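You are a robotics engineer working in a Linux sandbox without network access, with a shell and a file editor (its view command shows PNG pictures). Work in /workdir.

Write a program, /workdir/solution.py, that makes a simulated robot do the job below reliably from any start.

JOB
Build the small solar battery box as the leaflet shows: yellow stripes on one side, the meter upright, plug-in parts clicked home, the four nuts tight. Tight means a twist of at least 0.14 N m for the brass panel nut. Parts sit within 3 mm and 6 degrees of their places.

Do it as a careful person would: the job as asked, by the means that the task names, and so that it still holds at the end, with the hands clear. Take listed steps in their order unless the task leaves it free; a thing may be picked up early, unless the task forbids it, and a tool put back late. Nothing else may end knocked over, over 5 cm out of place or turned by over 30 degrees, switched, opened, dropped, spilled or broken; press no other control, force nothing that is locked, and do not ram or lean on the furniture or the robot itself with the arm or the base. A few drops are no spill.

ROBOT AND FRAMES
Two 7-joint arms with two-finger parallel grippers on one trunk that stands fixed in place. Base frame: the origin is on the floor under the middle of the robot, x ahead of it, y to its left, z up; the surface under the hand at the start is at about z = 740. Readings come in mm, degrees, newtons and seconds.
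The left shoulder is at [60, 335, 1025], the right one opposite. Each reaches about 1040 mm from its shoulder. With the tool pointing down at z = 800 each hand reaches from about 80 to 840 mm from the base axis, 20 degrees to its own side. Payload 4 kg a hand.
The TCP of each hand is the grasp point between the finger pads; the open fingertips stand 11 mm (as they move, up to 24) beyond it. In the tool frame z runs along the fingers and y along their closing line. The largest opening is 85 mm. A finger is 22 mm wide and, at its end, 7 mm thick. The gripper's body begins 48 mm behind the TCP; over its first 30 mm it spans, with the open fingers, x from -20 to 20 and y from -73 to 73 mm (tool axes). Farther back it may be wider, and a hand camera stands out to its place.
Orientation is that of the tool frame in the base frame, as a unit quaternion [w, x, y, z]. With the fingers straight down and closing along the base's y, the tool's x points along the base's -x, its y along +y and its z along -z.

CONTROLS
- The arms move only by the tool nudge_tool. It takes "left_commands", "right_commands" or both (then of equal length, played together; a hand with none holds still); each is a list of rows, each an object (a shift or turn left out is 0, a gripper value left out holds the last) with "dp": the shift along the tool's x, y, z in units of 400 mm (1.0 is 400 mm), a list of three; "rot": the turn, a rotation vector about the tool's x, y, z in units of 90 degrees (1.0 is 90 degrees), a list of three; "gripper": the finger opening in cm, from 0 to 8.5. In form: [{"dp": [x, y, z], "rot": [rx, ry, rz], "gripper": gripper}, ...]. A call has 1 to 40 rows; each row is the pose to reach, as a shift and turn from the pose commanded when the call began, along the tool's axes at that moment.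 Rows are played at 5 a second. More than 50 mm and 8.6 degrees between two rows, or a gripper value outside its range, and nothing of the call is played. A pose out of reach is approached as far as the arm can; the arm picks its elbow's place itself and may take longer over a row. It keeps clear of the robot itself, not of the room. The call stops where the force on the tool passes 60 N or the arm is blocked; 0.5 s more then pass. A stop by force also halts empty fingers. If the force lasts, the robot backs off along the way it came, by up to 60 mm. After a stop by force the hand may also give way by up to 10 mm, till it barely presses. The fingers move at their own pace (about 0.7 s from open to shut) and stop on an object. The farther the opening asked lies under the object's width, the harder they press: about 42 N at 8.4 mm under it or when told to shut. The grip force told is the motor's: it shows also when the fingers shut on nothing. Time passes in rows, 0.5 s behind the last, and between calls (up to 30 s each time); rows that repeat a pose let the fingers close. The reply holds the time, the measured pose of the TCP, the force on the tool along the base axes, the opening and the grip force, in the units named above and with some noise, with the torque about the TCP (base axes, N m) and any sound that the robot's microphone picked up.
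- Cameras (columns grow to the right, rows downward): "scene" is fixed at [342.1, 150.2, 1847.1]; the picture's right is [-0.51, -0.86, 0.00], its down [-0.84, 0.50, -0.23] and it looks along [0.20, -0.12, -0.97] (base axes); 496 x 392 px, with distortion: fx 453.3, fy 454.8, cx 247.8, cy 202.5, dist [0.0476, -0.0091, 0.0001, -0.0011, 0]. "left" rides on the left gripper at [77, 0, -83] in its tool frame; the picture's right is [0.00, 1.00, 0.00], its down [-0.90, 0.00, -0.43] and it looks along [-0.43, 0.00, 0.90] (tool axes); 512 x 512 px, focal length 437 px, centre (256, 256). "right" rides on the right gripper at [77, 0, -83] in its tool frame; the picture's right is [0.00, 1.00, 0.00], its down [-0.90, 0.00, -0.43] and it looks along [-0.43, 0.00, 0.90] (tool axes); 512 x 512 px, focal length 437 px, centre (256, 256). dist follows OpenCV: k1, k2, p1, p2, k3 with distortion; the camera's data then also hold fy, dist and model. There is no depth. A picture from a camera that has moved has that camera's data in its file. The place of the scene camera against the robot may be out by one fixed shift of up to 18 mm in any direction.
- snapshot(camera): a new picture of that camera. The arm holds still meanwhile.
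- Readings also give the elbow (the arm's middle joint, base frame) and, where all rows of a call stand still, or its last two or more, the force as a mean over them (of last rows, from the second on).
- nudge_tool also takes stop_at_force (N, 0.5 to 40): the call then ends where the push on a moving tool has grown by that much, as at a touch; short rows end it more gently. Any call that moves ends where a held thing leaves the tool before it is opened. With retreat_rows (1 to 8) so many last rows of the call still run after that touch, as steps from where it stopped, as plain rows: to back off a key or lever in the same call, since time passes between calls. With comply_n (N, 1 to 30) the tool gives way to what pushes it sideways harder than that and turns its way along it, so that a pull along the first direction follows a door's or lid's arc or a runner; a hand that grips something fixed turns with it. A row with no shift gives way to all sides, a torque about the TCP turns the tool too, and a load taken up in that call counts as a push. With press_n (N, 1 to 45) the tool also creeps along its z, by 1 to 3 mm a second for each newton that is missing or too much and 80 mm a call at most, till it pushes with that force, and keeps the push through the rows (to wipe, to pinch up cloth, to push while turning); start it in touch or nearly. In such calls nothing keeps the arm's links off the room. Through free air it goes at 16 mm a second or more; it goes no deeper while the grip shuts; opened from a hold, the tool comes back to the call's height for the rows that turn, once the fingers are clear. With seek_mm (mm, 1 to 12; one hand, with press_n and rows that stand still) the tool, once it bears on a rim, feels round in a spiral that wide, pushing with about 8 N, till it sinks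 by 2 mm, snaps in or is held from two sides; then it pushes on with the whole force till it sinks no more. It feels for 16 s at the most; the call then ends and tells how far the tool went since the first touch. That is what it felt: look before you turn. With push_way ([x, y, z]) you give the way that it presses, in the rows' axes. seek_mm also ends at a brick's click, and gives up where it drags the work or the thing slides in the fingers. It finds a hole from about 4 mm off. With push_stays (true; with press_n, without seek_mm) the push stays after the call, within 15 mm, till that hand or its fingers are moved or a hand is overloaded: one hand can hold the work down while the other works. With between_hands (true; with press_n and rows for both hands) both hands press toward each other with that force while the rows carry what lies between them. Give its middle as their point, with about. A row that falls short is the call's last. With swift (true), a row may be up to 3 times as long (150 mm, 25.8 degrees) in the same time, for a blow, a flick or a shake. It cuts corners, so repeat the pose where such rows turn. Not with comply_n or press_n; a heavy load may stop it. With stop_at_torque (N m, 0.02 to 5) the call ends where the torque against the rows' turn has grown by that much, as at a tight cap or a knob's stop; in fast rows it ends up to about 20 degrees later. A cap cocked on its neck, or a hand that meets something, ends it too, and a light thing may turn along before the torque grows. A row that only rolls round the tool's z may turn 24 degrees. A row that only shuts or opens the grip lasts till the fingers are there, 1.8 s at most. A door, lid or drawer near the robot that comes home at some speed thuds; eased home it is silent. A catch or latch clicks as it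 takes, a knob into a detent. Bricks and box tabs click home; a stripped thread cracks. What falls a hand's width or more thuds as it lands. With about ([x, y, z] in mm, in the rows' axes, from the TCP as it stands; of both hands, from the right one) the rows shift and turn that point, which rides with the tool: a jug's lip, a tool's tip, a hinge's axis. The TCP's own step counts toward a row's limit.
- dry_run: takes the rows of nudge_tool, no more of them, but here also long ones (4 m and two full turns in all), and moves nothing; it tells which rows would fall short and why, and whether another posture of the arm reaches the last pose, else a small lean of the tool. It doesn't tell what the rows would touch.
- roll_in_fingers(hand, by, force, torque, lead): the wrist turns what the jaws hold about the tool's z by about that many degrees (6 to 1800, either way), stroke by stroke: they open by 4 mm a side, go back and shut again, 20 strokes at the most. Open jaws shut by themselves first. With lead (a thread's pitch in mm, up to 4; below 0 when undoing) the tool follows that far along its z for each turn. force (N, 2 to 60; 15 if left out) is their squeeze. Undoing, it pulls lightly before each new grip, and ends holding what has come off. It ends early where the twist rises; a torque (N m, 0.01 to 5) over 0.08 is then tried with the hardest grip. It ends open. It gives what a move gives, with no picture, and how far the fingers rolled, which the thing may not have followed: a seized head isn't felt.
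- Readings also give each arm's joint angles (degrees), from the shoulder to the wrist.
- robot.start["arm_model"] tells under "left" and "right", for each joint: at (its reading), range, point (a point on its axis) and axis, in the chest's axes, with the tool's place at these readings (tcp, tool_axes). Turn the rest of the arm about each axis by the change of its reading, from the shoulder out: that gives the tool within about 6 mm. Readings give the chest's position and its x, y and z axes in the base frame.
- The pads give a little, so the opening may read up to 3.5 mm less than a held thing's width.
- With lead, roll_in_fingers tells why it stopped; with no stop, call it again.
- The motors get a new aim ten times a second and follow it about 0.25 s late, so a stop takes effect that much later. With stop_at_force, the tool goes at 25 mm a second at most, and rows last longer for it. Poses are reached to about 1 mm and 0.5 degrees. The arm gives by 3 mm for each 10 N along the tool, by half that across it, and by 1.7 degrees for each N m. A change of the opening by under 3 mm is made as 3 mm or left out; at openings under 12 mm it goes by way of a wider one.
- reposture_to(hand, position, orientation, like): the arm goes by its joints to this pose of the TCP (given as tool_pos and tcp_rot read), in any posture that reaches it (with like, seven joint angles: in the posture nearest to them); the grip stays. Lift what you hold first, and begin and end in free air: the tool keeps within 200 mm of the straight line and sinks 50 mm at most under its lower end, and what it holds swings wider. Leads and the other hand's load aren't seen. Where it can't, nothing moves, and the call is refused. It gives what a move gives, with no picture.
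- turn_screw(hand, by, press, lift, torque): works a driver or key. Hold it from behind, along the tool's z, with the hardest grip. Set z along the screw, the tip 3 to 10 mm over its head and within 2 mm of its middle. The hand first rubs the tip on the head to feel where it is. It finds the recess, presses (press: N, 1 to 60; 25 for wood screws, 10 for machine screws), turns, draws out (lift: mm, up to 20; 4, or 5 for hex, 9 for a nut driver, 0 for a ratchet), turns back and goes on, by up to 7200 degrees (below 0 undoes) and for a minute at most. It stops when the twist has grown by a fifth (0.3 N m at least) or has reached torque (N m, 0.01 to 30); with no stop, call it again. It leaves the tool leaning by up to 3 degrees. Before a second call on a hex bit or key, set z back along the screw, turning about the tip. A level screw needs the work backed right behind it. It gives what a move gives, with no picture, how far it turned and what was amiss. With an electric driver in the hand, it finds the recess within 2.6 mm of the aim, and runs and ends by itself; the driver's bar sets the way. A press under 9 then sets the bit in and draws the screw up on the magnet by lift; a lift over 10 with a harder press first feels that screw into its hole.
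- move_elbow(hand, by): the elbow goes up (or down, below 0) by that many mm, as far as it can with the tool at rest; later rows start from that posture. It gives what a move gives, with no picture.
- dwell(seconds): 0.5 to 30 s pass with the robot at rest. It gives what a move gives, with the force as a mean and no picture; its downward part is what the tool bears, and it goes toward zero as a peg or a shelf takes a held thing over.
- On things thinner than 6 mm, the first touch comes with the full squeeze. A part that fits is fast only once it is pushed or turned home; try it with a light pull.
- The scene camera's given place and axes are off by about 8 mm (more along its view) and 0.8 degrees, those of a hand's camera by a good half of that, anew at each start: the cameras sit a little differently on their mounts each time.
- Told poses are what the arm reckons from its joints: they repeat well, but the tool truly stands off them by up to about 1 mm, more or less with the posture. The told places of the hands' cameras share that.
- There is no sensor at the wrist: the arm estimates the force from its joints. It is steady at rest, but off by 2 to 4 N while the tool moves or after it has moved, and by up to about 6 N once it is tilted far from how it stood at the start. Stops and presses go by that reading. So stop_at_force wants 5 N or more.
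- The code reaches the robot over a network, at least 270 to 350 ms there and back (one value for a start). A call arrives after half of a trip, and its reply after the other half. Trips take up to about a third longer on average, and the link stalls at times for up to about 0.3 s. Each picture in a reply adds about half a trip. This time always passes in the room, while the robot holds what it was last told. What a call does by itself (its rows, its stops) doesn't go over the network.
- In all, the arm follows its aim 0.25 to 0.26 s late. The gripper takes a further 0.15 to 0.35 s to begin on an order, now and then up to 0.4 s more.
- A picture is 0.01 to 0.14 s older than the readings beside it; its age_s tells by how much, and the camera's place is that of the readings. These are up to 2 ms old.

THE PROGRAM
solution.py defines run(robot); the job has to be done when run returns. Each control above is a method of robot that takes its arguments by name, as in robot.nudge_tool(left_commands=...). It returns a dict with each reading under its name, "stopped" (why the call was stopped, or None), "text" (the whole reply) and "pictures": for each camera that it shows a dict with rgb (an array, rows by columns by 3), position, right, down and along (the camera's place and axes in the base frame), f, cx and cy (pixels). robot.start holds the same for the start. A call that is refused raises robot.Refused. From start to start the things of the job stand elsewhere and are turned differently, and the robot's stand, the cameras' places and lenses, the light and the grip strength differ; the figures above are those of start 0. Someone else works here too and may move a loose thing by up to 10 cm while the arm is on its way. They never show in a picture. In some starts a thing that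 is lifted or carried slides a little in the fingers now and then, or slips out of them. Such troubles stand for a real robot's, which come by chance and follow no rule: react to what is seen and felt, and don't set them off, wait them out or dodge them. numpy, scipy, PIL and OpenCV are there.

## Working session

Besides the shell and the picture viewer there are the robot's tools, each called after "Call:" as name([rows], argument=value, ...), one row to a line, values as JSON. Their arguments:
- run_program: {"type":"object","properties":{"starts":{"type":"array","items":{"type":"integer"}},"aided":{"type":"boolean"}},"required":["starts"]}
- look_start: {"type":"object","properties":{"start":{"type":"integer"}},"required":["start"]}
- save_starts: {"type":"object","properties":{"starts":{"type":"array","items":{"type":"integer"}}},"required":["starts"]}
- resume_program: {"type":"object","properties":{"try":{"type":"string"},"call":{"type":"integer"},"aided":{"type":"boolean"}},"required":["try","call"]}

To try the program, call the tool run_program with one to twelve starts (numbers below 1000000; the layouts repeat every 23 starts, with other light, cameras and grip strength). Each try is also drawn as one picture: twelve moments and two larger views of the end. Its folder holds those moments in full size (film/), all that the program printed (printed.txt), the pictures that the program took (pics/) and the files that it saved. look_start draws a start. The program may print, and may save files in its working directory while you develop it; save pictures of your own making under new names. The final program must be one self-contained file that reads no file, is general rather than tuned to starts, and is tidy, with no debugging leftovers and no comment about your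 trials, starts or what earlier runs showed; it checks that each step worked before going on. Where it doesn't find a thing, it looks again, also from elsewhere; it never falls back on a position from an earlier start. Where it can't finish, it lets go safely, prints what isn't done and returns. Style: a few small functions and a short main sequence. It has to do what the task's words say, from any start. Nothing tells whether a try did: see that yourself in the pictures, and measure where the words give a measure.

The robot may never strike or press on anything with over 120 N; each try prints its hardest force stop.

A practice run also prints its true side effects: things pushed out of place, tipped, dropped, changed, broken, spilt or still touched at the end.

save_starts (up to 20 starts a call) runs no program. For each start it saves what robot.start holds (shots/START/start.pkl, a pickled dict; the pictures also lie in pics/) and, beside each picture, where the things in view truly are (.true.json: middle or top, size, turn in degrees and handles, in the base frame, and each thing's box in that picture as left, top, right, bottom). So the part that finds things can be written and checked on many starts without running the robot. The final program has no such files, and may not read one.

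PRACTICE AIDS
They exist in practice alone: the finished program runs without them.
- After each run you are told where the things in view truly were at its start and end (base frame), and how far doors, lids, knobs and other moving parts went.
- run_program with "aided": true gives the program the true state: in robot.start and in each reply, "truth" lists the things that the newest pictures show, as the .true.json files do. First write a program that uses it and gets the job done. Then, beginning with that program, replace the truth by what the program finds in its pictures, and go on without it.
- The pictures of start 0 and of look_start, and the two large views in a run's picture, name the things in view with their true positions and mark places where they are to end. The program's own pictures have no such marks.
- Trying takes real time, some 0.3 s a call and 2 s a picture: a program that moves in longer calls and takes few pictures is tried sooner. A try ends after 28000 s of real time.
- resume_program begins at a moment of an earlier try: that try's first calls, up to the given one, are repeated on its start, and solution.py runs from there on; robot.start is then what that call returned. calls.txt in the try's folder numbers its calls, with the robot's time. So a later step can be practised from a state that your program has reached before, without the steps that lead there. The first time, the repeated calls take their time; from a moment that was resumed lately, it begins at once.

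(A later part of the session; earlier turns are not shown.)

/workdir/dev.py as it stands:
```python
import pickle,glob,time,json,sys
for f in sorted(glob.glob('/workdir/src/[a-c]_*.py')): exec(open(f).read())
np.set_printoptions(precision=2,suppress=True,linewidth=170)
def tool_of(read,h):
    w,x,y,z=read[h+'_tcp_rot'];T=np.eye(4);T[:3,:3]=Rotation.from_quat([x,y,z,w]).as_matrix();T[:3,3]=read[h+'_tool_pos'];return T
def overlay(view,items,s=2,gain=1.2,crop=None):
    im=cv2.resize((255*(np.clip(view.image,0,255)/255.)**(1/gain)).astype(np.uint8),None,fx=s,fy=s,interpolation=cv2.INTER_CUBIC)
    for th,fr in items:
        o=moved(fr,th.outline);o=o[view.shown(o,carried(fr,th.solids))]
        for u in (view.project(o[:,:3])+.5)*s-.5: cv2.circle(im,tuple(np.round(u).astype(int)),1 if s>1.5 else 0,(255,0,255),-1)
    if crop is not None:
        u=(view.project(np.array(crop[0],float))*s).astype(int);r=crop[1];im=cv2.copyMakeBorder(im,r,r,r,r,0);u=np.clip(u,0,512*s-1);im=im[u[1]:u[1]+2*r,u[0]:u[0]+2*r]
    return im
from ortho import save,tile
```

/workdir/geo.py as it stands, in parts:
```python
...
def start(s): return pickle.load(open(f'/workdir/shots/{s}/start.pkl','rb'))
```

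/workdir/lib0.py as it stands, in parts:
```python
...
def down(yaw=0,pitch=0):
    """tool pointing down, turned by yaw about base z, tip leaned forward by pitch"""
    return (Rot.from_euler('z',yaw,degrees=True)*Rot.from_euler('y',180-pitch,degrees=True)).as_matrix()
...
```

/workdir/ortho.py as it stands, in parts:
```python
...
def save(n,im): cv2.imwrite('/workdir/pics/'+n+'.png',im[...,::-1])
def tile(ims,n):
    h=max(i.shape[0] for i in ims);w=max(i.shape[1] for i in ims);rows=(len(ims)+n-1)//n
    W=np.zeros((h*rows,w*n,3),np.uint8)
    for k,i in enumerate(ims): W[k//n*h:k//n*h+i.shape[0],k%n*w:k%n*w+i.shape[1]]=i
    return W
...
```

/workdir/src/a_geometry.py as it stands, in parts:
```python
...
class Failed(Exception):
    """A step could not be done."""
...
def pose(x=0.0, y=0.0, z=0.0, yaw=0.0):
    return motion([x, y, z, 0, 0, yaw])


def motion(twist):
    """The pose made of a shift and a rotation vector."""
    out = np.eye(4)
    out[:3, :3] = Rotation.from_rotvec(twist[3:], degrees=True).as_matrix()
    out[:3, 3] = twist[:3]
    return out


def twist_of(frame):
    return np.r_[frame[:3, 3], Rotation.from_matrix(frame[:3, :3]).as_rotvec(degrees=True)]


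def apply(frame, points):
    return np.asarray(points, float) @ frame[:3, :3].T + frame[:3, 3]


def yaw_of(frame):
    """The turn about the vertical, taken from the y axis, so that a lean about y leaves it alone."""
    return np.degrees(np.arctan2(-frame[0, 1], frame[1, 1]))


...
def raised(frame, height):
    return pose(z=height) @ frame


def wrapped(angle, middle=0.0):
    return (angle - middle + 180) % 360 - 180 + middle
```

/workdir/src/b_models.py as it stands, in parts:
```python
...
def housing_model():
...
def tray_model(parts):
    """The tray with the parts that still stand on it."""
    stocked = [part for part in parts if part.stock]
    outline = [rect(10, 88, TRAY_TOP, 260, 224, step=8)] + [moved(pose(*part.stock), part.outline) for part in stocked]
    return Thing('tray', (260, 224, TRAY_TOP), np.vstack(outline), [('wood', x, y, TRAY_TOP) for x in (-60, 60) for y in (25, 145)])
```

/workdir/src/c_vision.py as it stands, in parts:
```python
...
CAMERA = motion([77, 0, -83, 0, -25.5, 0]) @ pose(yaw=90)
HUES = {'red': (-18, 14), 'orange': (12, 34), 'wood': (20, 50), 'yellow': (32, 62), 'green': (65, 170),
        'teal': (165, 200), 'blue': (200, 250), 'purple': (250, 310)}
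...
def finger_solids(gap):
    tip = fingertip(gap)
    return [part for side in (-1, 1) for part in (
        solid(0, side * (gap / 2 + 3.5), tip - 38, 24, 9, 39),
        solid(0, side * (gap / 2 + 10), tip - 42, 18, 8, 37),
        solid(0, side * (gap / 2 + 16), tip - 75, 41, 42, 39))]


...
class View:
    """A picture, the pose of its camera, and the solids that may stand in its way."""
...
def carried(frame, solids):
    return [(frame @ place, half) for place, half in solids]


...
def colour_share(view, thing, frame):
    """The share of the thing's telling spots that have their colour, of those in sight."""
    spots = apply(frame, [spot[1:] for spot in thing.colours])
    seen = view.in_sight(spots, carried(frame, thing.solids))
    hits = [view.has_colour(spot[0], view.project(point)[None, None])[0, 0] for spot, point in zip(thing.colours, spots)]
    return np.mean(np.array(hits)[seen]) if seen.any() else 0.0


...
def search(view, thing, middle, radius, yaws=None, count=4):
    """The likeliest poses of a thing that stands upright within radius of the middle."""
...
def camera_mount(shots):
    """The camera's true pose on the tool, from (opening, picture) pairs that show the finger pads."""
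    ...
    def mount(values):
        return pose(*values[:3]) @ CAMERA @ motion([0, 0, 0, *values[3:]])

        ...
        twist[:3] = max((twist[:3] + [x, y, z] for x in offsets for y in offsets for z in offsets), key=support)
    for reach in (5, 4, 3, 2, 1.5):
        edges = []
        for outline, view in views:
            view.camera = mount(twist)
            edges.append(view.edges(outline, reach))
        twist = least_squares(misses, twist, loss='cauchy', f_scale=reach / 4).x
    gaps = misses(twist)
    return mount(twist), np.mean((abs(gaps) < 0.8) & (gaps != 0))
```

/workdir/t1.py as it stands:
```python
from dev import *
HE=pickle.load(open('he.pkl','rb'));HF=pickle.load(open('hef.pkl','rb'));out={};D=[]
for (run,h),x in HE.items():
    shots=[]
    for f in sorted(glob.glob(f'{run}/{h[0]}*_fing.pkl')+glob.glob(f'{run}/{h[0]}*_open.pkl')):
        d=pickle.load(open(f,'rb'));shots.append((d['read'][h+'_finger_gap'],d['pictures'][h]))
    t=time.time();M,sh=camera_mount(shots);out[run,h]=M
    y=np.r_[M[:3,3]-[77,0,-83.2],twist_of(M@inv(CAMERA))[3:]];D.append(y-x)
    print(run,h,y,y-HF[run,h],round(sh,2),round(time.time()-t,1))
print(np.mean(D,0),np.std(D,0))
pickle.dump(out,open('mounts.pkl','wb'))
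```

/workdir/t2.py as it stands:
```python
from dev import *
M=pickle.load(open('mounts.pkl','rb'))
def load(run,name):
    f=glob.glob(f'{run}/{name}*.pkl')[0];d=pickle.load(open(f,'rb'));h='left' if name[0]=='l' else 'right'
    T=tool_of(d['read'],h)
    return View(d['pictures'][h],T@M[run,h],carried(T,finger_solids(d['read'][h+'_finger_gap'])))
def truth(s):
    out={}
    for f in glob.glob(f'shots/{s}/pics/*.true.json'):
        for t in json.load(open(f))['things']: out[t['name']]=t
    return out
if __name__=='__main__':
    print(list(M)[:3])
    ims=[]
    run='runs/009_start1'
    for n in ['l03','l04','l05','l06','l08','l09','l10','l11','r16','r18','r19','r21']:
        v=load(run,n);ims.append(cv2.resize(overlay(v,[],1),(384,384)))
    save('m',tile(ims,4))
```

View /workdir/pics/m.png

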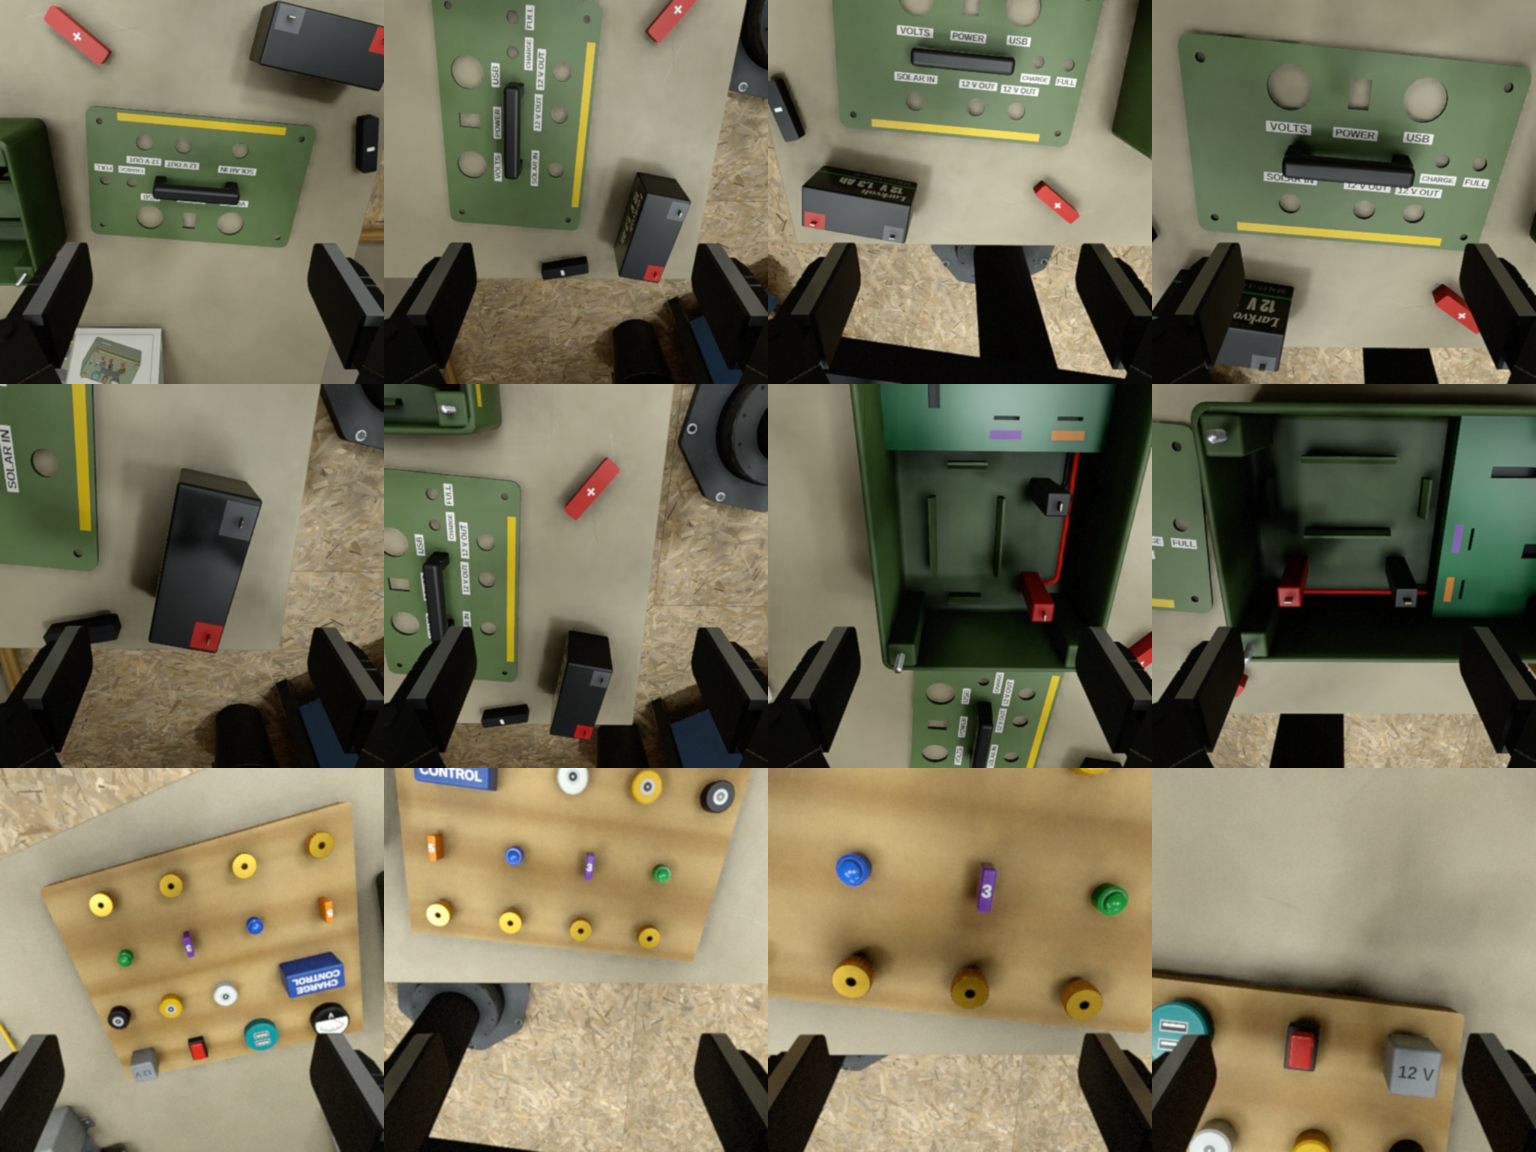

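```bash
cd /workdir && cat > t3.py <<'EOF'
from t2 import *
K=kit();K['housing']=housing_model();K['tray']=tray_model(K.values())
N={'housing':'green project housing','panel':'green top panel','battery':'small lead battery','red link':'red terminal link','black link':'black terminal link'}
def locate(v,th,mid,r,yaws=None):
    out=[]
    for g in search(v,th,mid,r,yaws):
        f,s=fit(v,th,g);out.append((s,colour_share(v,th,f),f))
    return sorted(out,key=lambda e:-(e[0]*(.5+e[1])))
if __name__=='__main__':
  ims=[]
  for s in (1,2,5,11,16,22):
    run=f'runs/009_start{s}';T=truth(s)
    for n,names in [('l03',['panel','battery','red link','black link']),('l06',['panel']),('l08',['battery']),('l09',['red link','black link']),('l10',['housing']),('l11',['housing']),('l12',['housing']),('r16',['tray'])]:
        v=load(run,n);items=[]
        for nm in names:
            if nm=='tray': c=np.array(T['purple blade fuse']['centre']);yaw=T['purple blade fuse']['yaw'];c=apply(pose(c[0],c[1],0,yaw),[-30,-54,0])
            elif N[nm] in T: c=np.array(T[N[nm]]['centre']);yaw=T[N[nm]]['yaw']
            else: c=np.array([500,300,0]);yaw=0
            t=time.time();mid=np.r_[c[:2]+[40,-30],740];r=locate(v,K[nm],mid,150 if n=='l03' else 80);f=r[0][2]
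            print(s,n,nm,np.r_[f[:3,3]-np.r_[c[:2],740],wrapped(yaw_of(f)-yaw)].round(1),[(round(a,2),round(b,2)) for a,b,_ in r[:3]],round(time.time()-t,1))
            items.append((K[nm],f))
        if s==1: ims.append(overlay(v,items,1))
  save('m',tile(ims,4))
EOF
python3 t3.py 2>&1 | sed 's/np.float64//g'
```

```text
1 l03 panel [-1.2  0.8 -0.3 -0.3] [((0.96), (1.0)), ((0.27), (0.4)), ((0.22), (0.6))] 1.3
1 l03 battery [-1.4  0.2 -0.  -0.1] [((0.91), (1.0)), ((0.57), (0.5)), ((0.52), (0.5))] 1.2
1 l03 red link [ -1.8   1.5   0.6 179.6] [((0.94), (1.0)), ((0.52), (1.0)), ((0.5), (1.0))] 1.8
1 l03 black link [ 31.8 113.6   0.9 112.9] [((0.95), (1.0)), ((0.59), (1.0)), ((0.59), (1.0))] 1.5
1 l06 panel [ 0.1  1.3 -0.5 -0.2] [((0.98), (1.0)), ((0.23), (0.6)), ((0.26), (0.4))] 1.1
1 l08 battery [-0.3 -0.7  0.3  0.5] [((0.93), (1.0)), ((0.4), (1.0)), ((0.6), (0.5))] 0.7
1 l09 red link [ -0.   -0.1   0.4 179.8] [((0.89), (1.0)), ((0.53), (1.0)), ((0.47), (0.75))] 0.8
1 l09 black link [119.4 -41.6   0.    4.6] [((0.53), (1.0)), ((0.49), (1.0)), ((0.44), (1.0))] 0.7
1 l10 housing [ 0.1  0.7 -0.1 -0.4] [((0.94), (1.0)), ((0.25), (1.0)), ((0.17), (1.0))] 1.1
1 l11 housing [ 0.6  0.9 -0.3 -0.4] [((0.93), (0.83)), ((0.31), (1.0)), ((0.24), (0.83))] 1.0
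1 l12 housing [ 0.6  0.7  0.1 -0.4] [((0.92), (1.0)), ((0.24), (1.0)), ((0.22), (0.86))] 1.1
1 r16 tray [-1.4  0.3 -0.3  0.2] [((0.85), (1.0)), ((0.45), (1.0)), ((0.39), (0.75))] 3.9
2 l03 panel [-0.9  0.5 -0.1 -0.1] [((0.95), (1.0)), ((0.28), (0.6)), ((0.28), (0.6))] 1.3
2 l03 battery [-0.9 -0.1  0.3 -0.6] [((0.85), (1.0)), ((0.34), (1.0)), ((0.45), (0.5))] 0.9
2 l03 red link [-1.3 -0.6  0.6 -0.3] [((0.94), (1.0)), ((0.55), (1.0)), ((0.38), (1.0))] 1.6
2 l03 black link [151.1  80.6  -0.2  10.7] [((0.47), (1.0)), ((0.45), (1.0)), ((0.41), (1.0))] 1.2
2 l06 panel [ 1.5  1.1  0.1 -0.1] [((0.97), (1.0)), ((0.24), (0.4)), ((0.19), (0.6))] 1.1
2 l08 battery [ 0.3 -0.2 -0.8 -0.6] [((0.9), (1.0)), ((0.86), (1.0)), ((0.6), (0.33))] 0.8
2 l09 red link [-0.2 -1.2 -0.5  0.3] [((0.97), (1.0)), ((0.5), (0.75)), ((0.4), (0.75))] 0.8
2 l09 black link [  0.3  -0.5   0.4 180. ] [((0.83), (1.0)), ((0.8), (1.0)), ((0.34), (1.0))] 0.6
2 l10 housing [ 0.3 -0.5 -0.4 -0.4] [((0.88), (1.0)), ((0.16), (1.0)), ((0.17), (0.83))] 1.3
2 l11 housing [ 1.  -0.4 -0.  -0.3] [((0.91), (0.8)), ((0.45), (1.0)), ((0.19), (0.83))] 1.2
2 l12 housing [ 1.4  0.  -0.1 -0.4] [((0.94), (1.0)), ((0.21), (1.0)), ((0.15), (1.0))] 0.9
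2 r16 tray [-0.4  0.  -0.6 -0.3] [((0.83), (1.0)), ((0.48), (1.0)), ((0.37), (1.0))] 3.2
5 l03 panel [-2.  -0.3 -0.6  0. ] [((0.97), (1.0)), ((0.39), (0.4)), ((0.3), (0.6))] 1.2
5 l03 battery [ 168.7 -103.2   -1.5 -116. ] [((0.6), (0.5)), ((0.58), (0.5)), ((0.47), (0.5))] 0.9
5 l03 red link [ -0.9  -0.5   0.1 178. ] [((0.9), (1.0)), ((0.63), (1.0)), ((0.45), (1.0))] 1.5
5 l03 black link [-109.1 -179.1    0.   107. ] [(0.0, 0.0), (0.0, 0.0), (0.0, 0.0)] 1.5
5 l06 panel [-0.7  0.4 -0.8  0.2] [((0.98), (1.0)), ((0.24), (0.6)), ((0.23), (0.6))] 0.9
5 l08 battery [-0.6 -0.5 -0.2 -0. ] [((0.93), (1.0)), ((0.45), (1.0)), ((0.4), (1.0))] 0.6
5 l09 red link [ -0.   -1.3   0.5 179.7] [((0.98), (1.0)), ((0.58), (1.0)), ((0.57), (1.0))] 0.7
5 l09 black link [ -39.4 -109.4    0.   107. ] [(0.0, 0.0), (0.0, 0.0), (0.0, 0.0)] 0.5
5 l10 housing [-1.4 -0.2 -0.7 -0.3] [((0.9), (0.5)), ((0.24), (1.0)), ((0.22), (1.0))] 1.1
5 l11 housing [-0.8  0.7 -0.4 -0.3] [((0.84), (0.83)), ((0.42), (1.0)), ((0.22), (1.0))] 1.2
5 l12 housing [-0.5  0.9 -0.9 -0.3] [((0.92), (1.0)), ((0.26), (1.0)), ((0.27), (0.86))] 1.1
5 r16 tray [-1.9 -0.9 -0.2  0.6] [((0.88), (1.0)), ((0.45), (1.0)), ((0.42), (1.0))] 3.8
11 l03 panel [-1.9 -0.1 -0.6 -0.1] [((0.96), (1.0)), ((0.28), (1.0)), ((0.24), (1.0))] 1.5
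11 l03 battery [170.  -85.9   0.5  56.9] [((0.6), (0.5)), ((0.53), (0.5)), ((0.36), (0.5))] 1.5
11 l03 red link [ 47.6 -71.   -0.  133.7] [((0.8), (0.0)), ((0.5), (0.0)), ((0.45), (0.0))] 1.7
11 l03 black link [  -1.4   -1.    -0.  -179.3] [((0.87), (1.0)), ((0.57), (1.0)), ((0.53), (1.0))] 1.6
11 l06 panel [ 0.1  0.9 -0.   0. ] [((0.98), (1.0)), ((0.23), (0.6)), ((0.26), (0.4))] 0.9
11 l08 battery [ 0.3 -1.1  0.6 -0.2] [((0.88), (1.0)), ((0.63), (0.33)), ((0.37), (0.83))] 0.7
11 l09 red link [  0.5  -0.5   0.7 179.8] [((1.0), (1.0)), ((0.47), (1.0)), ((0.44), (1.0))] 0.6
11 l09 black link [   0.6   -0.6    1.5 -179.7] [((0.92), (1.0)), ((0.43), (1.0)), ((0.34), (1.0))] 0.5
11 l10 housing [ 0.5 -0.1  0.2 -0.4] [((0.92), (1.0)), ((0.34), (0.83)), ((0.23), (0.71))] 0.8
11 l11 housing [ 0.9  1.1  0.1 -0.3] [((0.93), (0.83)), ((0.38), (1.0)), ((0.29), (0.83))] 0.8
11 l12 housing [ 1.4  0.5  0.2 -0.4] [((0.94), (1.0)), ((0.26), (1.0)), ((0.18), (1.0))] 0.9
11 r16 tray [-1.3  0.4 -0.1  0.1] [((0.88), (1.0)), ((0.4), (1.0)), ((0.35), (1.0))] 3.9
16 l03 panel [-1.3 -0.1 -0.1 -0. ] [((0.95), (1.0)), ((0.27), (0.4)), ((0.21), (0.4))] 1.2
16 l03 battery [-1.1  0.1 -0.1  0. ] [((0.99), (1.0)), ((0.78), (1.0)), ((0.38), (1.0))] 1.0
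16 l03 red link [1.2 1.5 0.2 0.7] [((0.96), (1.0)), ((0.86), (1.0)), ((0.86), (1.0))] 1.6
16 l03 black link [  -1.5    0.7    1.2 -179.6] [((0.87), (1.0)), ((0.51), (1.0)), ((0.5), (1.0))] 1.4
16 l06 panel [-0.1  0.9  0.   0.1] [((0.99), (1.0)), ((0.22), (0.8)), ((0.23), (0.6))] 1.0
16 l08 battery [-0.4 -0.1  0.5  0.2] [((0.96), (1.0)), ((0.96), (1.0)), ((0.56), (0.5))] 0.7
16 l09 red link [ 0.2 -1.2  1.  -0. ] [((1.0), (1.0)), ((0.45), (1.0)), ((0.44), (1.0))] 0.7
16 l09 black link [  -0.    -0.2    1.5 -179.8] [((0.95), (1.0)), ((0.53), (1.0)), ((0.51), (1.0))] 0.7
16 l10 housing [-0.4 -0.7  0.1 -0.5] [((0.9), (1.0)), ((0.33), (1.0)), ((0.24), (1.0))] 1.2
16 l11 housing [ 0.3 -0.3 -0.2 -0.4] [((0.92), (0.8)), ((0.27), (1.0)), ((0.24), (0.83))] 1.1
16 l12 housing [ 0.3 -0.  -0.2 -0.5] [((0.92), (1.0)), ((0.25), (0.86)), ((0.23), (0.86))] 1.3
16 r16 tray [-1.1 -0.9 -1.  -0. ] [((0.91), (1.0)), ((0.53), (1.0)), ((0.44), (1.0))] 3.8
22 l03 panel [-0.6  0.1 -0.2 -0.2] [((0.96), (1.0)), ((0.2), (0.6)), ((0.21), (0.4))] 1.3
22 l03 battery [ 0.4 -0.8  0.5 -0.1] [((1.0), (1.0)), ((1.0), (1.0)), ((0.5), (0.5))] 1.2
22 l03 red link [ 71.9  19.8   0.7 -57.6] [((0.8), (0.0)), ((0.73), (0.0)), ((0.43), (0.0))] 1.8
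22 l03 black link [  2.2   2.1   0.5 179.2] [((0.9), (1.0)), ((0.53), (1.0)), ((0.39), (1.0))] 1.5
22 l06 panel [ 0.3  0.8 -0.2 -0.1] [((0.99), (1.0)), ((0.33), (0.4)), ((0.22), (0.6))] 0.8
22 l08 battery [ 0.5 -0.7  0.7 -0.2] [((0.95), (1.0)), ((0.56), (0.5)), ((0.32), (1.0))] 0.7
22 l09 red link [  0.5  -1.2   0.5 179.2] [((0.89), (1.0)), ((0.73), (1.0)), ((0.62), (1.0))] 0.8
22 l09 black link [  0.8  -1.3   0.9 179.4] [((0.95), (1.0)), ((0.57), (1.0)), ((0.51), (1.0))] 0.6
22 l10 housing [ 0.6 -0.8 -0.2 -0.4] [((0.94), (1.0)), ((0.22), (1.0)), ((0.22), (0.75))] 1.1
22 l11 housing [ 1.  -0.1  0.4 -0.3] [((0.94), (0.83)), ((0.31), (1.0)), ((0.21), (1.0))] 1.3
22 l12 housing [ 1.  -0.4 -0.2 -0.3] [((0.92), (1.0)), ((0.26), (0.71)), ((0.2), (0.86))] 1.2
22 r16 tray [-1.1  0.8 -0.8 -0.1] [((0.92), (1.0)), ((0.86), (1.0)), ((0.5), (1.0))] 3.5
```

```bash
cd /workdir && python3 t1.py; python3 - <<'EOF'
import pickle
d=pickle.load(open('/workdir/runs/009_start1/l08_bat.pkl','rb'))
print(d['read']);p=d['pictures']['left'];print({k:v for k,v in p.items() if k!='rgb'})
EOF
```

```text
runs/009_start1 left [ 2.61 -3.33 -8.34  0.09 -0.16 -0.17] [ 0.01 -0.01 -0.01  0.   -0.01 -0.01] 1.0 4.7
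runs/009_start1 right [-0.12  0.76  7.19 -0.5   0.15 -0.02] [-0.03 -0.04 -0.09 -0.02  0.04 -0.01] 0.9 4.5
runs/009_start11 left [-3.17  3.72  6.77  0.05  0.36  0.18] [-0.01  0.02 -0.03  0.01  0.01  0.  ] 0.91 4.5
runs/009_start11 right [ 0.41 -2.44  7.79  0.    0.45 -0.46] [-0.02 -0.   -0.04 -0.    0.02  0.  ] 0.93 4.8
runs/009_start16 left [ 4.33 -6.67 -0.36  0.35 -0.3   0.23] [-0.03  0.01 -0.06  0.01  0.03  0.  ] 0.95 4.1
runs/009_start16 right [-0.91  0.24 -0.3  -0.41  0.46  0.08] [ 0.01  0.04  0.    0.02 -0.01  0.  ] 0.99 2.8
runs/009_start2 left [-0.74 -0.62  7.53  0.36 -0.   -0.13] [ 0.    0.01 -0.05 -0.    0.01  0.01] 0.92 3.2
runs/009_start2 right [  2.92   6.02 -10.42   0.05   0.32   0.  ] [ 0.03  0.05 -0.05  0.01  0.    0.02] 0.99 3.1
runs/009_start22 left [-0.61 -2.86 -2.93 -0.12 -0.11 -0.13] [-0.08 -0.12  4.17 -0.05  0.06 -0.03] 0.98 3.8
runs/009_start22 right [-1.25 -4.55  0.93 -0.29  0.15 -0.02] [-0.05 -0.03 -0.04 -0.01  0.03 -0.01] 0.95 4.4
runs/009_start5 left [ 4.41 -3.   -2.42 -0.02  0.2   0.36] [ 0.05  0.03  0.04  0.02 -0.04 -0.  ] 0.97 3.4
runs/009_start5 right [-3.26  1.47  1.23  0.04  0.77  0.21] [ 0.05  0.01  0.05  0.02 -0.04 -0.01] 0.99 4.6
[-0.07  0.06 -0.01  0.01  0.21  0.  ] [0.21 0.27 2.22 0.02 0.07 0.12]
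{'stopped': None, 'text': "time: 30.4\nleft_tool_pos: [463.0, 331.1, 859.9]\nleft_tcp_rot: [-0.002, 0.778, -0.629, 0.0]\nleft_wrist_force: [1.0, 0.3, 0.0]\nleft_moment: [-0.06, 0.15, 0.08]\nleft_finger_gap: 84.8\nleft_finger_force: 0.0\nleft_joint angles: [-1.1, 26.7, -1.2, 110.6, 1.0, 42.4, 77.2]\nleft_elbow: [249.0, 338.9, 1401.1]\nright_tool_pos: [420.1, -329.9, 999.6]\nright_tcp_rot: [-0.001, 0.499, 0.867, -0.002]\nright_wrist_force: [0.2, -0.8, -0.1]\nright_moment: [0.03, 0.06, 0.07]\nright_finger_gap: 85.3\nright_finger_force: 0.1\nright_joint angles: [-39.9, 16.2, -50.2, 102.9, 13.5, 67.3, 105.7]\nright_elbow: [142.0, -408.0, 1430.0]\nleft joints allow a turn about the tool's z of: [160.0, -320.0]\nchest position: [0.2, 0.1, 1024.8]\nchest axes: [[1.0, 0.0001, 0.0], [-0.0001, 1.0, 0.0], [0.0, 0.0, 1.0]]", 'time': 30.4, 'left_tool_pos': [463.0, 331.1, 859.9], 'left_tcp_rot': [-0.002, 0.778, -0.629, 0.0], 'left_wrist_force': [1.0, 0.3, 0.0], 'left_moment': [-0.06, 0.15, 0.08], 'left_finger_gap': 84.8, 'left_finger_force': 0.0, 'left_joint angles': [-1.1, 26.7, -1.2, 110.6, 1.0, 42.4, 77.2], 'left_elbow': [249.0, 338.9, 1401.1], 'right_tool_pos': [420.1, -329.9, 999.6], 'right_tcp_rot': [-0.001, 0.499, 0.867, -0.002], 'right_wrist_force': [0.2, -0.8, -0.1], 'right_moment': [0.03, 0.06, 0.07], 'right_finger_gap': 85.3, 'right_finger_force': 0.1, 'right_joint angles': [-39.9, 16.2, -50.2, 102.9, 13.5, 67.3, 105.7], 'right_elbow': [142.0, -408.0, 1430.0], "left joints allow a turn about the tool's z of": [160.0, -320.0], 'chest position': [0.2, 0.1, 1024.8], 'chest axes': [[1.0, 0.0001, 0.0], [-0.0001, 1.0, 0.0], [0.0, 0.0, 1.0]], 'truth': [{'name': 'green project housing', 'centre': [663.0, 15.0, 785.0], 'size': [220.0, 140.0, 90.0], 'yaw': -78.0, 'tilt': 0, 'foot_top_z':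 [740.0, 830.0]}, {'name': 'small lead battery', 'centre': [463.0, 331.0, 769.0], 'size': [97.0, 43.0, 58.0], 'yaw': -90.0, 'tilt': 0, 'foot_top_z': [740.0, 798.0]}, {'name': 'green top panel', 'centre': [610.0, 262.0, 757.0], 'size': [220.0, 140.0, 34.0], 'yaw': -83.0, 'tilt': 0, 'foot_top_z': [740.0, 774.0], 'handles': [[610.0, 262.0, 767.0]]}, {'name': 'red terminal link', 'centre': [496.0, 137.0, 747.0], 'size': [14.0, 54.0, 15.0], 'yaw': -28.0, 'tilt': 0, 'foot_top_z': [740.0, 755.0]}, {'name': 'black terminal link', 'centre': [533.0, 414.0, 747.0], 'size': [14.0, 54.0, 15.0], 'yaw': -67.0, 'tilt': 0, 'foot_top_z': [740.0, 755.0]}, {'name': 'plug-in charge controller', 'centre': [691.0, -172.0, 768.0], 'size': [50.0, 24.0, 36.0], 'yaw': -85.0, 'tilt': 0, 'foot_top_z': [750.0, 786.0]}, {'name': 'cut-off relay', 'centre': [771.0, -346.0, 766.0], 'size': [24.0, 24.0, 33.0], 'yaw': -85.0, 'tilt': 0, 'foot_top_z': [750.0, 783.0]}, {'name': 'purple blade fuse', 'centre': [645.0, -277.0, 764.0], 'size': [6.0, 19.0, 24.0], 'yaw': -85.0, 'tilt': 0, 'foot_top_z': [751.0, 776.0]}, {'name': 'orange blade fuse', 'centre': [634.0, -157.0, 764.0], 'size': [6.0, 19.0, 24.0], 'yaw': -85.0, 'tilt': 0, 'foot_top_z': [751.0, 776.0]}, {'name': 'brass panel nut', 'centre': [580.0, -162.0, 765.0], 'size': [20.0, 20.0, 14.0], 'yaw': -85.0, 'tilt': 0, 'foot_top_z': [758.0, 772.0]}, {'name': 'brass panel nut', 'centre': [586.0, -222.0, 765.0], 'size': [20.0, 20.0, 14.0], 'yaw': -85.0, 'tilt': 0, 'foot_top_z': [758.0, 772.0]}, {'name': 'brass panel nut', 'centre': [591.0, -282.0, 765.0], 'size': [20.0, 20.0, 14.0], 'yaw': -85.0, 'tilt': 0, 'foot_top_z': [758.0, 772.0]}, {'name': 'brass panel nut', 'centre': [597.0, -341.0, 765.0], 'size': [20.0, 20.0, 14.0], 'yaw': -85.0, 'tilt': 0, 'foot_top_z':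 [758.0, 772.0]}, {'name': 'round volt meter', 'centre': [753.0, -151.0, 757.0], 'size': [37.0, 37.0, 23.0], 'yaw': -85.0, 'tilt': 0, 'foot_top_z': [746.0, 769.0]}, {'name': 'teal usb insert', 'centre': [759.0, -221.0, 757.0], 'size': [35.0, 35.0, 23.0], 'yaw': -85.0, 'tilt': 0, 'foot_top_z': [746.0, 769.0]}, {'name': 'red rocker insert', 'centre': [765.0, -288.0, 759.0], 'size': [17.0, 24.0, 26.0], 'yaw': -85.0, 'tilt': 0, 'foot_top_z': [746.0, 772.0]}]}
{'position': array([479.4, 256.6, 942.7]), 'right': array([-0.9783, -0.207 , -0.0035]), 'down': array([-0.1881,  0.8815,  0.4332]), 'along': array([-0.0865,  0.4245, -0.9013]), 'f': 437.3, 'cx': 256.0, 'cy': 256.0, 'age_s': 0.089}
```

```bash
cd /workdir && cat > t4.py <<'EOF'
from dev import *
for s in (1,5):
  for h in 'lr':
    D=[]
    for f in sorted(glob.glob(f'runs/009_start{s}/{h}*.pkl')):
        d=pickle.load(open(f,'rb'));H='left' if h=='l' else 'right';p=d['pictures'][H];T=tool_of(d['read'],H)
        C=np.eye(4);C[:3,:3]=np.c_[p['right'],p['down'],p['along']];C[:3,3]=p['position']
        M=inv(T)@C;D.append(np.r_[M[:3,3]-[77,0,-83],twist_of(M@inv(CAMERA))[3:],T[:3,:3]@(M[:3,3]-[77,0,-83.2]),T[:3,3]])
    print(np.array(D))
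EOF
python3 t4.py; cat ba3.py | head -60
```

```text
[[  -1.05   -0.06   -0.3    -0.      0.      0.04    0.58    0.88    0.1   419.9   330.6  1000.1 ]
 [  -1.09    0.08   -0.2    -0.      0.01    0.03    0.48    0.98    0.    420.    330.5  1000.2 ]
 [  -1.09    0.08   -0.2    -0.      0.01    0.03    0.48    0.98    0.    420.    330.5  1000.2 ]
 [  -0.75    0.41   -0.21    0.05   -0.06   -0.02    0.65    0.55    0.01  551.5   249.7   960.  ]
 [  -0.9    -0.47   -0.11    0.07   -0.02    0.2     0.27    0.98   -0.09  551.5   249.4   960.3 ]
 [   0.42   -0.59   -0.16    0.01    0.09    0.14    0.28    0.66   -0.04  551.5   249.6   959.7 ]
 [   0.06   -0.71   -0.79   -0.09    0.16    0.06   -0.08    0.71    0.59  609.5   262.3   869.1 ]
 [  -0.77   -1.06   -0.29    0.03   -0.01    0.08    0.88    0.97    0.09  609.6   261.8   840.2 ]
 [  -0.93   -0.69    0.01    0.03   -0.03    0.14    0.48    1.05   -0.21  463.    331.1   859.9 ]
 [  -1.16   -0.63   -0.29    0.02    0.01    0.04    0.38    1.27    0.09  498.3   164.4   930.2 ]
 [  -0.46   -0.45   -0.42    0.07    0.1     0.08    0.34    0.55    0.22  671.6    58.    890.1 ]
 [   0.59   -0.67   -0.34   -0.06    0.04    0.11    0.43    0.78    0.13  640.3    51.5   880.4 ]
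 [   0.45   -1.07   -0.01   -0.09    0.06    0.04    0.25    1.15   -0.11  647.1   -29.8   880.2 ]]
[[  -0.78   -0.02   -0.32   -0.12    0.05    0.11    0.37   -0.68    0.12  420.   -330.    999.7 ]
 [  -0.73   -0.11   -0.32   -0.12    0.05    0.11    0.27   -0.68    0.12  420.1  -330.    999.7 ]
 [  -0.78   -0.02   -0.32   -0.12    0.05    0.11    0.37   -0.68    0.12  420.   -330.    999.7 ]
 [  -0.41   -0.69   -0.      0.     -0.06    0.18    0.29   -0.75   -0.2   609.7  -271.    959.4 ]
 [  -0.8     0.36    0.1    -0.01    0.      0.11    0.36   -0.8    -0.3   610.1  -271.    960.  ]
 [   0.02    0.45   -0.23    0.02   -0.      0.09    0.11   -0.44    0.03  610.1  -271.3   959.8 ]
 [   0.03    0.73   -0.69    0.01    0.1     0.19    0.18   -0.71    0.48  599.9  -273.2   839.5 ]
 [  -0.07    0.72   -0.03   -0.06    0.07    0.05    0.11   -0.71   -0.19  691.3  -171.3   840.3 ]
 [   0.4     0.14   -0.38   -0.09    0.1     0.07    0.33   -0.07    0.31  783.7  -305.8   839.4 ]
 [   0.54    0.58    0.      0.05   -0.01    0.15    0.68   -0.44    0.04  752.3  -159.2   839.4 ]
 [   0.37   -0.24    0.22   -0.18   -0.06   -0.01    0.31    0.31   -0.42  657.   -281.8   839.8 ]]
[[  -0.18    0.32   -0.3    -0.02    0.12   -0.03   -0.19    0.32    0.1   420.2   330.2  1000.1 ]
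 [   0.01    0.4    -0.09   -0.06   -0.04   -0.03   -0.35    0.19   -0.11  420.3   330.1  1000.1 ]
 [   0.01    0.4    -0.09   -0.06   -0.04   -0.03   -0.35    0.19   -0.11  420.3   330.1  1000.1 ]
 [   0.52    0.44   -0.05    0.06   -0.07   -0.1    -0.6     0.32   -0.15  519.1   428.8   959.8 ]
 [  -0.51    0.71   -0.66    0.07    0.16    0.04   -0.8     0.35    0.46  519.6   429.    960.3 ]
 [  -0.93    0.27   -0.27    0.02   -0.02    0.08   -0.85   -0.45    0.07  519.2   429.1   959.9 ]
 [  -0.75   -0.39   -0.62   -0.04    0.11    0.06   -0.82    0.23    0.42  577.8   441.1   869.8 ]
 [  -0.64    0.01   -0.31    0.02    0.13   -0.09   -0.14    0.62    0.11  577.9   441.1   840.3 ]
 [  -0.45    0.14    0.     -0.02    0.1     0.06   -0.23    0.41   -0.2   423.5   544.4   860.6 ]
 [  -1.23    0.3    -0.22   -0.02    0.13    0.02   -0.54    1.14    0.02  459.3   376.9   930.1 ]
 [  -0.83   -0.02   -0.72    0.01    0.09   -0.03   -0.15    0.81    0.52  635.7   234.4   889.2 ]
 [  -0.15   -0.47   -0.77   -0.06    0.01    0.05   -0.25    0.43    0.57  604.6   227.9   879.6 ]
 [  -0.33   -0.99   -0.4    -0.17   -0.07   -0.03   -0.56    0.9     0.14  611.7   147.7   879.4 ]]
[[   0.17    0.55   -0.18    0.09   -0.1    -0.06    0.39    0.43   -0.02  419.9  -330.3   999.8 ]
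 [  -0.28    0.48   -0.39    0.06    0.07   -0.07    0.55   -0.      0.19  419.9  -330.1   999.8 ]
 [  -0.28    0.48   -0.39    0.06    0.07   -0.07    0.55   -0.      0.19  419.9  -330.1   999.8 ]
 [  -0.51    0.12   -0.4    -0.07   -0.08    0.11    0.53    0.03    0.19  594.4   -68.8   959.9 ]
 [  -0.03    0.49   -0.07   -0.04   -0.11   -0.06    0.49   -0.03   -0.13  595.    -68.5   960.5 ]
 [   0.45    0.02   -0.2    -0.1     0.04   -0.09    0.44    0.08   -0.    594.8   -69.2   960.5 ]
 [   0.48   -0.18   -0.72   -0.11   -0.     -0.08    0.43    0.28    0.52  584.8   -70.8   839.8 ]
 [   0.83   -0.13   -0.11   -0.08    0.06   -0.07    0.79    0.3     0.08  675.5    30.5   840.2 ]
 [   0.65   -0.26    0.28   -0.1    -0.08   -0.02    0.71    0.42   -0.19  768.3  -103.8   840.3 ]
 [  -0.16   -0.25    0.13    0.01    0.11   -0.18   -0.06    0.25   -0.37  737.7    43.7   840.2 ]
 [   0.63   -0.37   -0.25   -0.04   -0.03   -0.08    0.53    0.49    0.05  642.3   -79.2   840.1 ]]
from ba import *
import ba
out={}
for run in sorted(glob.glob('runs/009_*')):
  for h in ('left','right'):
    V=load(run,h)
    for v in V: v['c']=v['tp']+v['Rc']@MC.T@TC
    M=matches(V);r,P=res(np.zeros(9),V,M,'cam',True);M=M[(abs(r)<25)&(P[:,2]>-300)&(P[:,2]<950)]
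    ba.W=100;x=np.zeros(9)
    for sc in (3,1,.4): x=least_squares(res,x,args=(V,M,'cam'),loss='cauchy',f_scale=sc).x
    r,P=res(x,V,M,'cam',True)
    x2=least_squares(res,np.r_[x[:6],0,0,0,np.zeros(3*len(V))],args=(V,M,'cam'),loss='cauchy',f_scale=.4).x
    print(run,h,len(M),(P[:,2]<500).sum(),x[:6],'%.2f'%np.median(abs(r)),x2[:6]);out[run,h]=x2[:6]
pickle.dump(out,open('he.pkl','wb'))
```

```bash
cd /workdir && cat > src/d_hand.py <<'EOF'
# ---------------------------------------------------------------- the hands

TRAVEL = TABLE + 190


def tool_pose(x, y, z, yaw, lean=0.0):
    """The tool pointing down. At yaw 0 its camera is toward -x; a lean moves the wrist the same way."""
    return pose(x, y, z, yaw) @ motion([0, 0, 0, 0, 180 - lean, 0])


class Hand:
    """One arm with its gripper and camera."""

    def __init__(self, robot, side):
        self.robot, self.side, self.reading = robot, side, robot.start
        self.sign = 1 if side == 'left' else -1
        self.shoulder = np.array([60, 335 * self.sign, 1025])
        self.mount = CAMERA
        self.load = self.hold = None   # the part in the fingers, and its pose in the tool's frame

    @property
    def tool(self):
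        w, x, y, z = self.reading[self.side + '_tcp_rot']
        frame = pose(*self.reading[self.side + '_tool_pos'])
        frame[:3, :3] = Rotation.from_quat([x, y, z, w]).as_matrix()
        return frame

    @property
    def gap(self):
        return self.reading[self.side + '_finger_gap']

    def yaw(self, tool):
        """The tool's yaw, counted within the range of the wrist."""
        return wrapped(yaw_of(tool), 150 * self.sign)

    def spare(self, tool):
        """How much farther the arm could stretch from this pose."""
        return 725 - norm(apply(tool, [0, 0, -310]) - self.shoulder)

    def reaches(self, tool):
        return self.spare(tool) >= 0 and abs(self.yaw(tool) - 150 * self.sign) < 160

    def drawn_in(self, tool):
        """The pose, brought toward the shoulder as far as reach demands."""
        way = self.shoulder[:2] - apply(tool, [0, 0, -310])[:2]
        while self.spare(tool) < 0:
            tool = pose(*(2 * way / norm(way))) @ tool
        return tool

    def path(self, start, end, step):
        turn = self.yaw(end) - self.yaw(start)
        rest = twist_of(inv(start) @ pose(yaw=-turn) @ end)[3:]
        shift = end[:3, 3] - start[:3, 3]
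        count = int(max(norm(shift) / step, (abs(turn) + norm(rest)) / 8)) + 1
        return [pose(*(start[:3, 3] + share * shift), share * turn) @ pose(*-start[:3, 3]) @ start @ motion([0, 0, 0, *(share * rest)])
                for share in np.arange(1, count + 1) / count]

    def nudge(self, poses, gap=None, **options):
        twists = [twist_of(inv(self.tool) @ frame) for frame in poses]
        rows = [{'dp': list(twist[:3] / 400), 'rot': list(twist[3:] / 90)} for twist in twists]
        if gap is not None:
            rows = [dict(row, gripper=float(np.clip(gap, 0, 85)) / 10) for row in rows]
        self.reading = self.robot.nudge_tool(**{self.side + '_commands': rows}, **options)
        return not self.reading['stopped']

    def move(self, *targets, gap=None, step=45, **options):
        """Goes through the targets in straight lines. Returns False if something stopped it."""
        stops = [self.tool, *targets]
        poses = [frame for start, end in zip(stops, targets) for frame in self.path(start, end, step)]
        return all(self.nudge(poses[k:k + 36], gap, **options) for k in range(0, len(poses), 36))

    def travel(self, target, gap=None):
        """Goes to the target by way of a height that clears everything on the table."""
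        ends = [self.drawn_in(raised(end, max(0, TRAVEL - end[2, 3]))) for end in (self.tool, target)]
        self.move(*ends, target, gap=gap)

    def grip(self, gap):
        self.nudge([self.tool] * 2, gap)

    def press(self, force, rows=3, **options):
        """Pushes straight down."""
        self.nudge([self.tool] * rows, press_n=force, push_way=list(-self.tool[2, :3]), **options)

    def view(self, solids=()):
        picture = self.robot.snapshot(camera=self.side)['pictures'][self.side]
        tool = self.tool
        tool[:3, :3] = np.c_[picture['right'], picture['down'], picture['along']] @ CAMERA[:3, :3].T
        return View(picture, tool @ self.mount, carried(tool, finger_solids(self.gap)) + list(solids))

    def over(self, point, yaw, distance, lean=0.0):
        """The tool's pose from which the camera looks at the point."""
        tool = tool_pose(0, 0, 0, yaw, lean)
        return self.drawn_in(pose(*(point - apply(tool @ CAMERA, [0, -0.1 * distance, distance]))) @ tool)

    def calibrate(self):
        for yaw in (60, 90, 120):
            self.move(tool_pose(420, 330 * self.sign, 1000, yaw * self.sign))
            shots = []
            for gap in (85, 45, 15):
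                self.grip(gap)
                shots.append((self.gap, self.robot.snapshot(camera=self.side)['pictures'][self.side]))
            self.mount, share = camera_mount(shots)
            if share > 0.8:
                return
        raise Failed(f'the {self.side} camera does not show the finger pads clearly')

    def park(self):
        self.travel(tool_pose(400, 450 * self.sign, 1000, self.yaw(self.tool)))
EOF
python3 - <<'EOF'
s=open('/workdir/src/c_vision.py').read()
s=s.replace("    return mount(twist), np.mean((abs(gaps) < 0.8) & (gaps != 0))","    return mount(twist + [0, 0, 0, PAD_PITCH, 0, 0]), np.mean((abs(gaps) < 0.8) & (gaps != 0))")
s=s.replace("HUES = {","PAD_PITCH = -0.21   # the pads do not stand quite square to the tool\nHUES = {")
open('/workdir/src/c_vision.py','w').write(s)
EOF
python3 t1.py | tail -1
python3 - <<'EOF'
import re
s=open('/workdir/t2.py').read()
s=s.replace("    T=tool_of(d['read'],h)\n","    T=tool_of(d['read'],h);p=d['pictures'][h];T[:3,:3]=np.c_[p['right'],p['down'],p['along']]@CAMERA[:3,:3].T\n")
open('/workdir/t2.py','w').write(s)
EOF
python3 t3.py 2>&1 | sed 's/np.float64//g' | grep -E "panel|housing|tray|l08" | cut -c1-60
```

```text
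[-0.07  0.06 -0.01  0.01 -0.    0.  ] [0.21 0.27 2.22 0.02 0.07 0.12]
1 l03 panel [ 0.1  0.9  0.5 -0.3] [((0.96), (1.0)), ((0.24),
1 l06 panel [-0.3  0.9 -0.1 -0.3] [((0.98), (1.0)), ((0.26),
1 l08 battery [-0.4 -0.1  0.7  0.4] [((0.93), (1.0)), ((0.61
1 l10 housing [ 0.1  1.3  0.1 -0.5] [((0.94), (1.0)), ((0.27
1 l11 housing [ 0.   0.6  0.1 -0.6] [((0.93), (0.83)), ((0.4
1 l12 housing [ 0.1  0.4  0.3 -0.5] [((0.92), (1.0)), ((0.27
1 r16 tray [-0.2  0.   0.5  0.1] [((0.87), (1.0)), ((0.52), 
2 l03 panel [ 0.2  0.7  0.6 -0.1] [((0.94), (1.0)), ((0.28),
2 l06 panel [ 0.8  1.   0.4 -0.1] [((0.97), (1.0)), ((0.22),
2 l08 battery [ 0.3  0.2  0.5 -0.4] [((0.94), (1.0)), ((0.53
2 l10 housing [ 0.3 -0.  -0.2 -0.4] [((0.87), (1.0)), ((0.19
2 l11 housing [ 0.4 -0.4  0.2 -0.4] [((0.89), (0.8)), ((0.45
2 l12 housing [ 0.7 -0.1  0.2 -0.5] [((0.94), (1.0)), ((0.24
2 r16 tray [ 0.8 -0.   0.5 -0.5] [((0.86), (1.0)), ((0.48), 
5 l03 panel [-0.7 -0.2  0.2  0.2] [((0.97), (1.0)), ((0.37),
5 l06 panel [-1.2  0.1 -0.4  0.1] [((0.99), (1.0)), ((0.26),
5 l08 battery [-0.7  0.   0.  -0.1] [((0.99), (1.0)), ((0.43
5 l10 housing [-1.4  0.4 -0.5 -0.3] [((0.9), (0.5)), ((0.35)
5 l11 housing [-1.3  0.7  0.4 -0.3] [((0.88), (0.83)), ((0.3
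5 l12 housing [-1.3  0.4 -0.8 -0.3] [((0.93), (1.0)), ((0.29
5 r16 tray [-0.7 -0.9  0.6  0.5] [((0.89), (1.0)), ((0.44), 
11 l03 panel [-0.6  0.2  0.3  0. ] [((0.96), (1.0)), ((0.31)
11 l06 panel [-0.4  0.6  0.3  0. ] [((0.99), (1.0)), ((0.23)
11 l08 battery [-0.  -0.2  0.4 -0.1] [((0.87), (1.0)), ((0.3
11 l10 housing [ 0.5  0.3  0.5 -0.3] [((0.92), (1.0)), ((0.2
11 l11 housing [ 0.4  0.9  0.4 -0.3] [((0.93), (0.83)), ((0.
11 l12 housing [ 0.6  0.4  0.4 -0.3] [((0.94), (1.0)), ((0.2
11 r16 tray [-0.6  0.4  0.5  0.2] [((0.88), (1.0)), ((0.42),
16 l03 panel [-0.4  0.   0.5 -0. ] [((0.96), (1.0)), ((0.38)
16 l06 panel [-0.8  0.6  0.4 -0. ] [((0.99), (1.0)), ((0.21)
16 l08 battery [-0.7  0.2  0.8  0.2] [((0.97), (1.0)), ((0.9
16 l10 housing [-0.3 -0.3  0.3 -0.4] [((0.91), (1.0)), ((0.3
16 l11 housing [-0.9 -0.6 -0.2 -0.2] [((0.88), (0.8)), ((0.2
16 l12 housing [-0.7 -0.5 -0.2 -0.4] [((0.93), (1.0)), ((0.2
16 r16 tray [-0.2 -1.3 -0.4  0. ] [((0.92), (1.0)), ((0.91),
22 l03 panel [ 0.5  0.7  0.5 -0.1] [((0.95), (1.0)), ((0.35)
22 l06 panel [-0.1  0.8  0.1 -0.1] [((0.99), (1.0)), ((0.2),
22 l08 battery [ 0.4 -0.2  1.  -0. ] [((0.97), (1.0)), ((0.5
22 l10 housing [ 0.7  0.  -0.1 -0.3] [((0.94), (1.0)), ((0.3
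22 l11 housing [ 0.3 -0.2  0.7 -0.4] [((0.92), (0.83)), ((0.
22 l12 housing [ 0.4 -0.3  0.  -0.3] [((0.92), (1.0)), ((0.3
22 r16 tray [ 0.3  0.9 -0.  -0.1] [((0.94), (1.0)), ((0.51),
```

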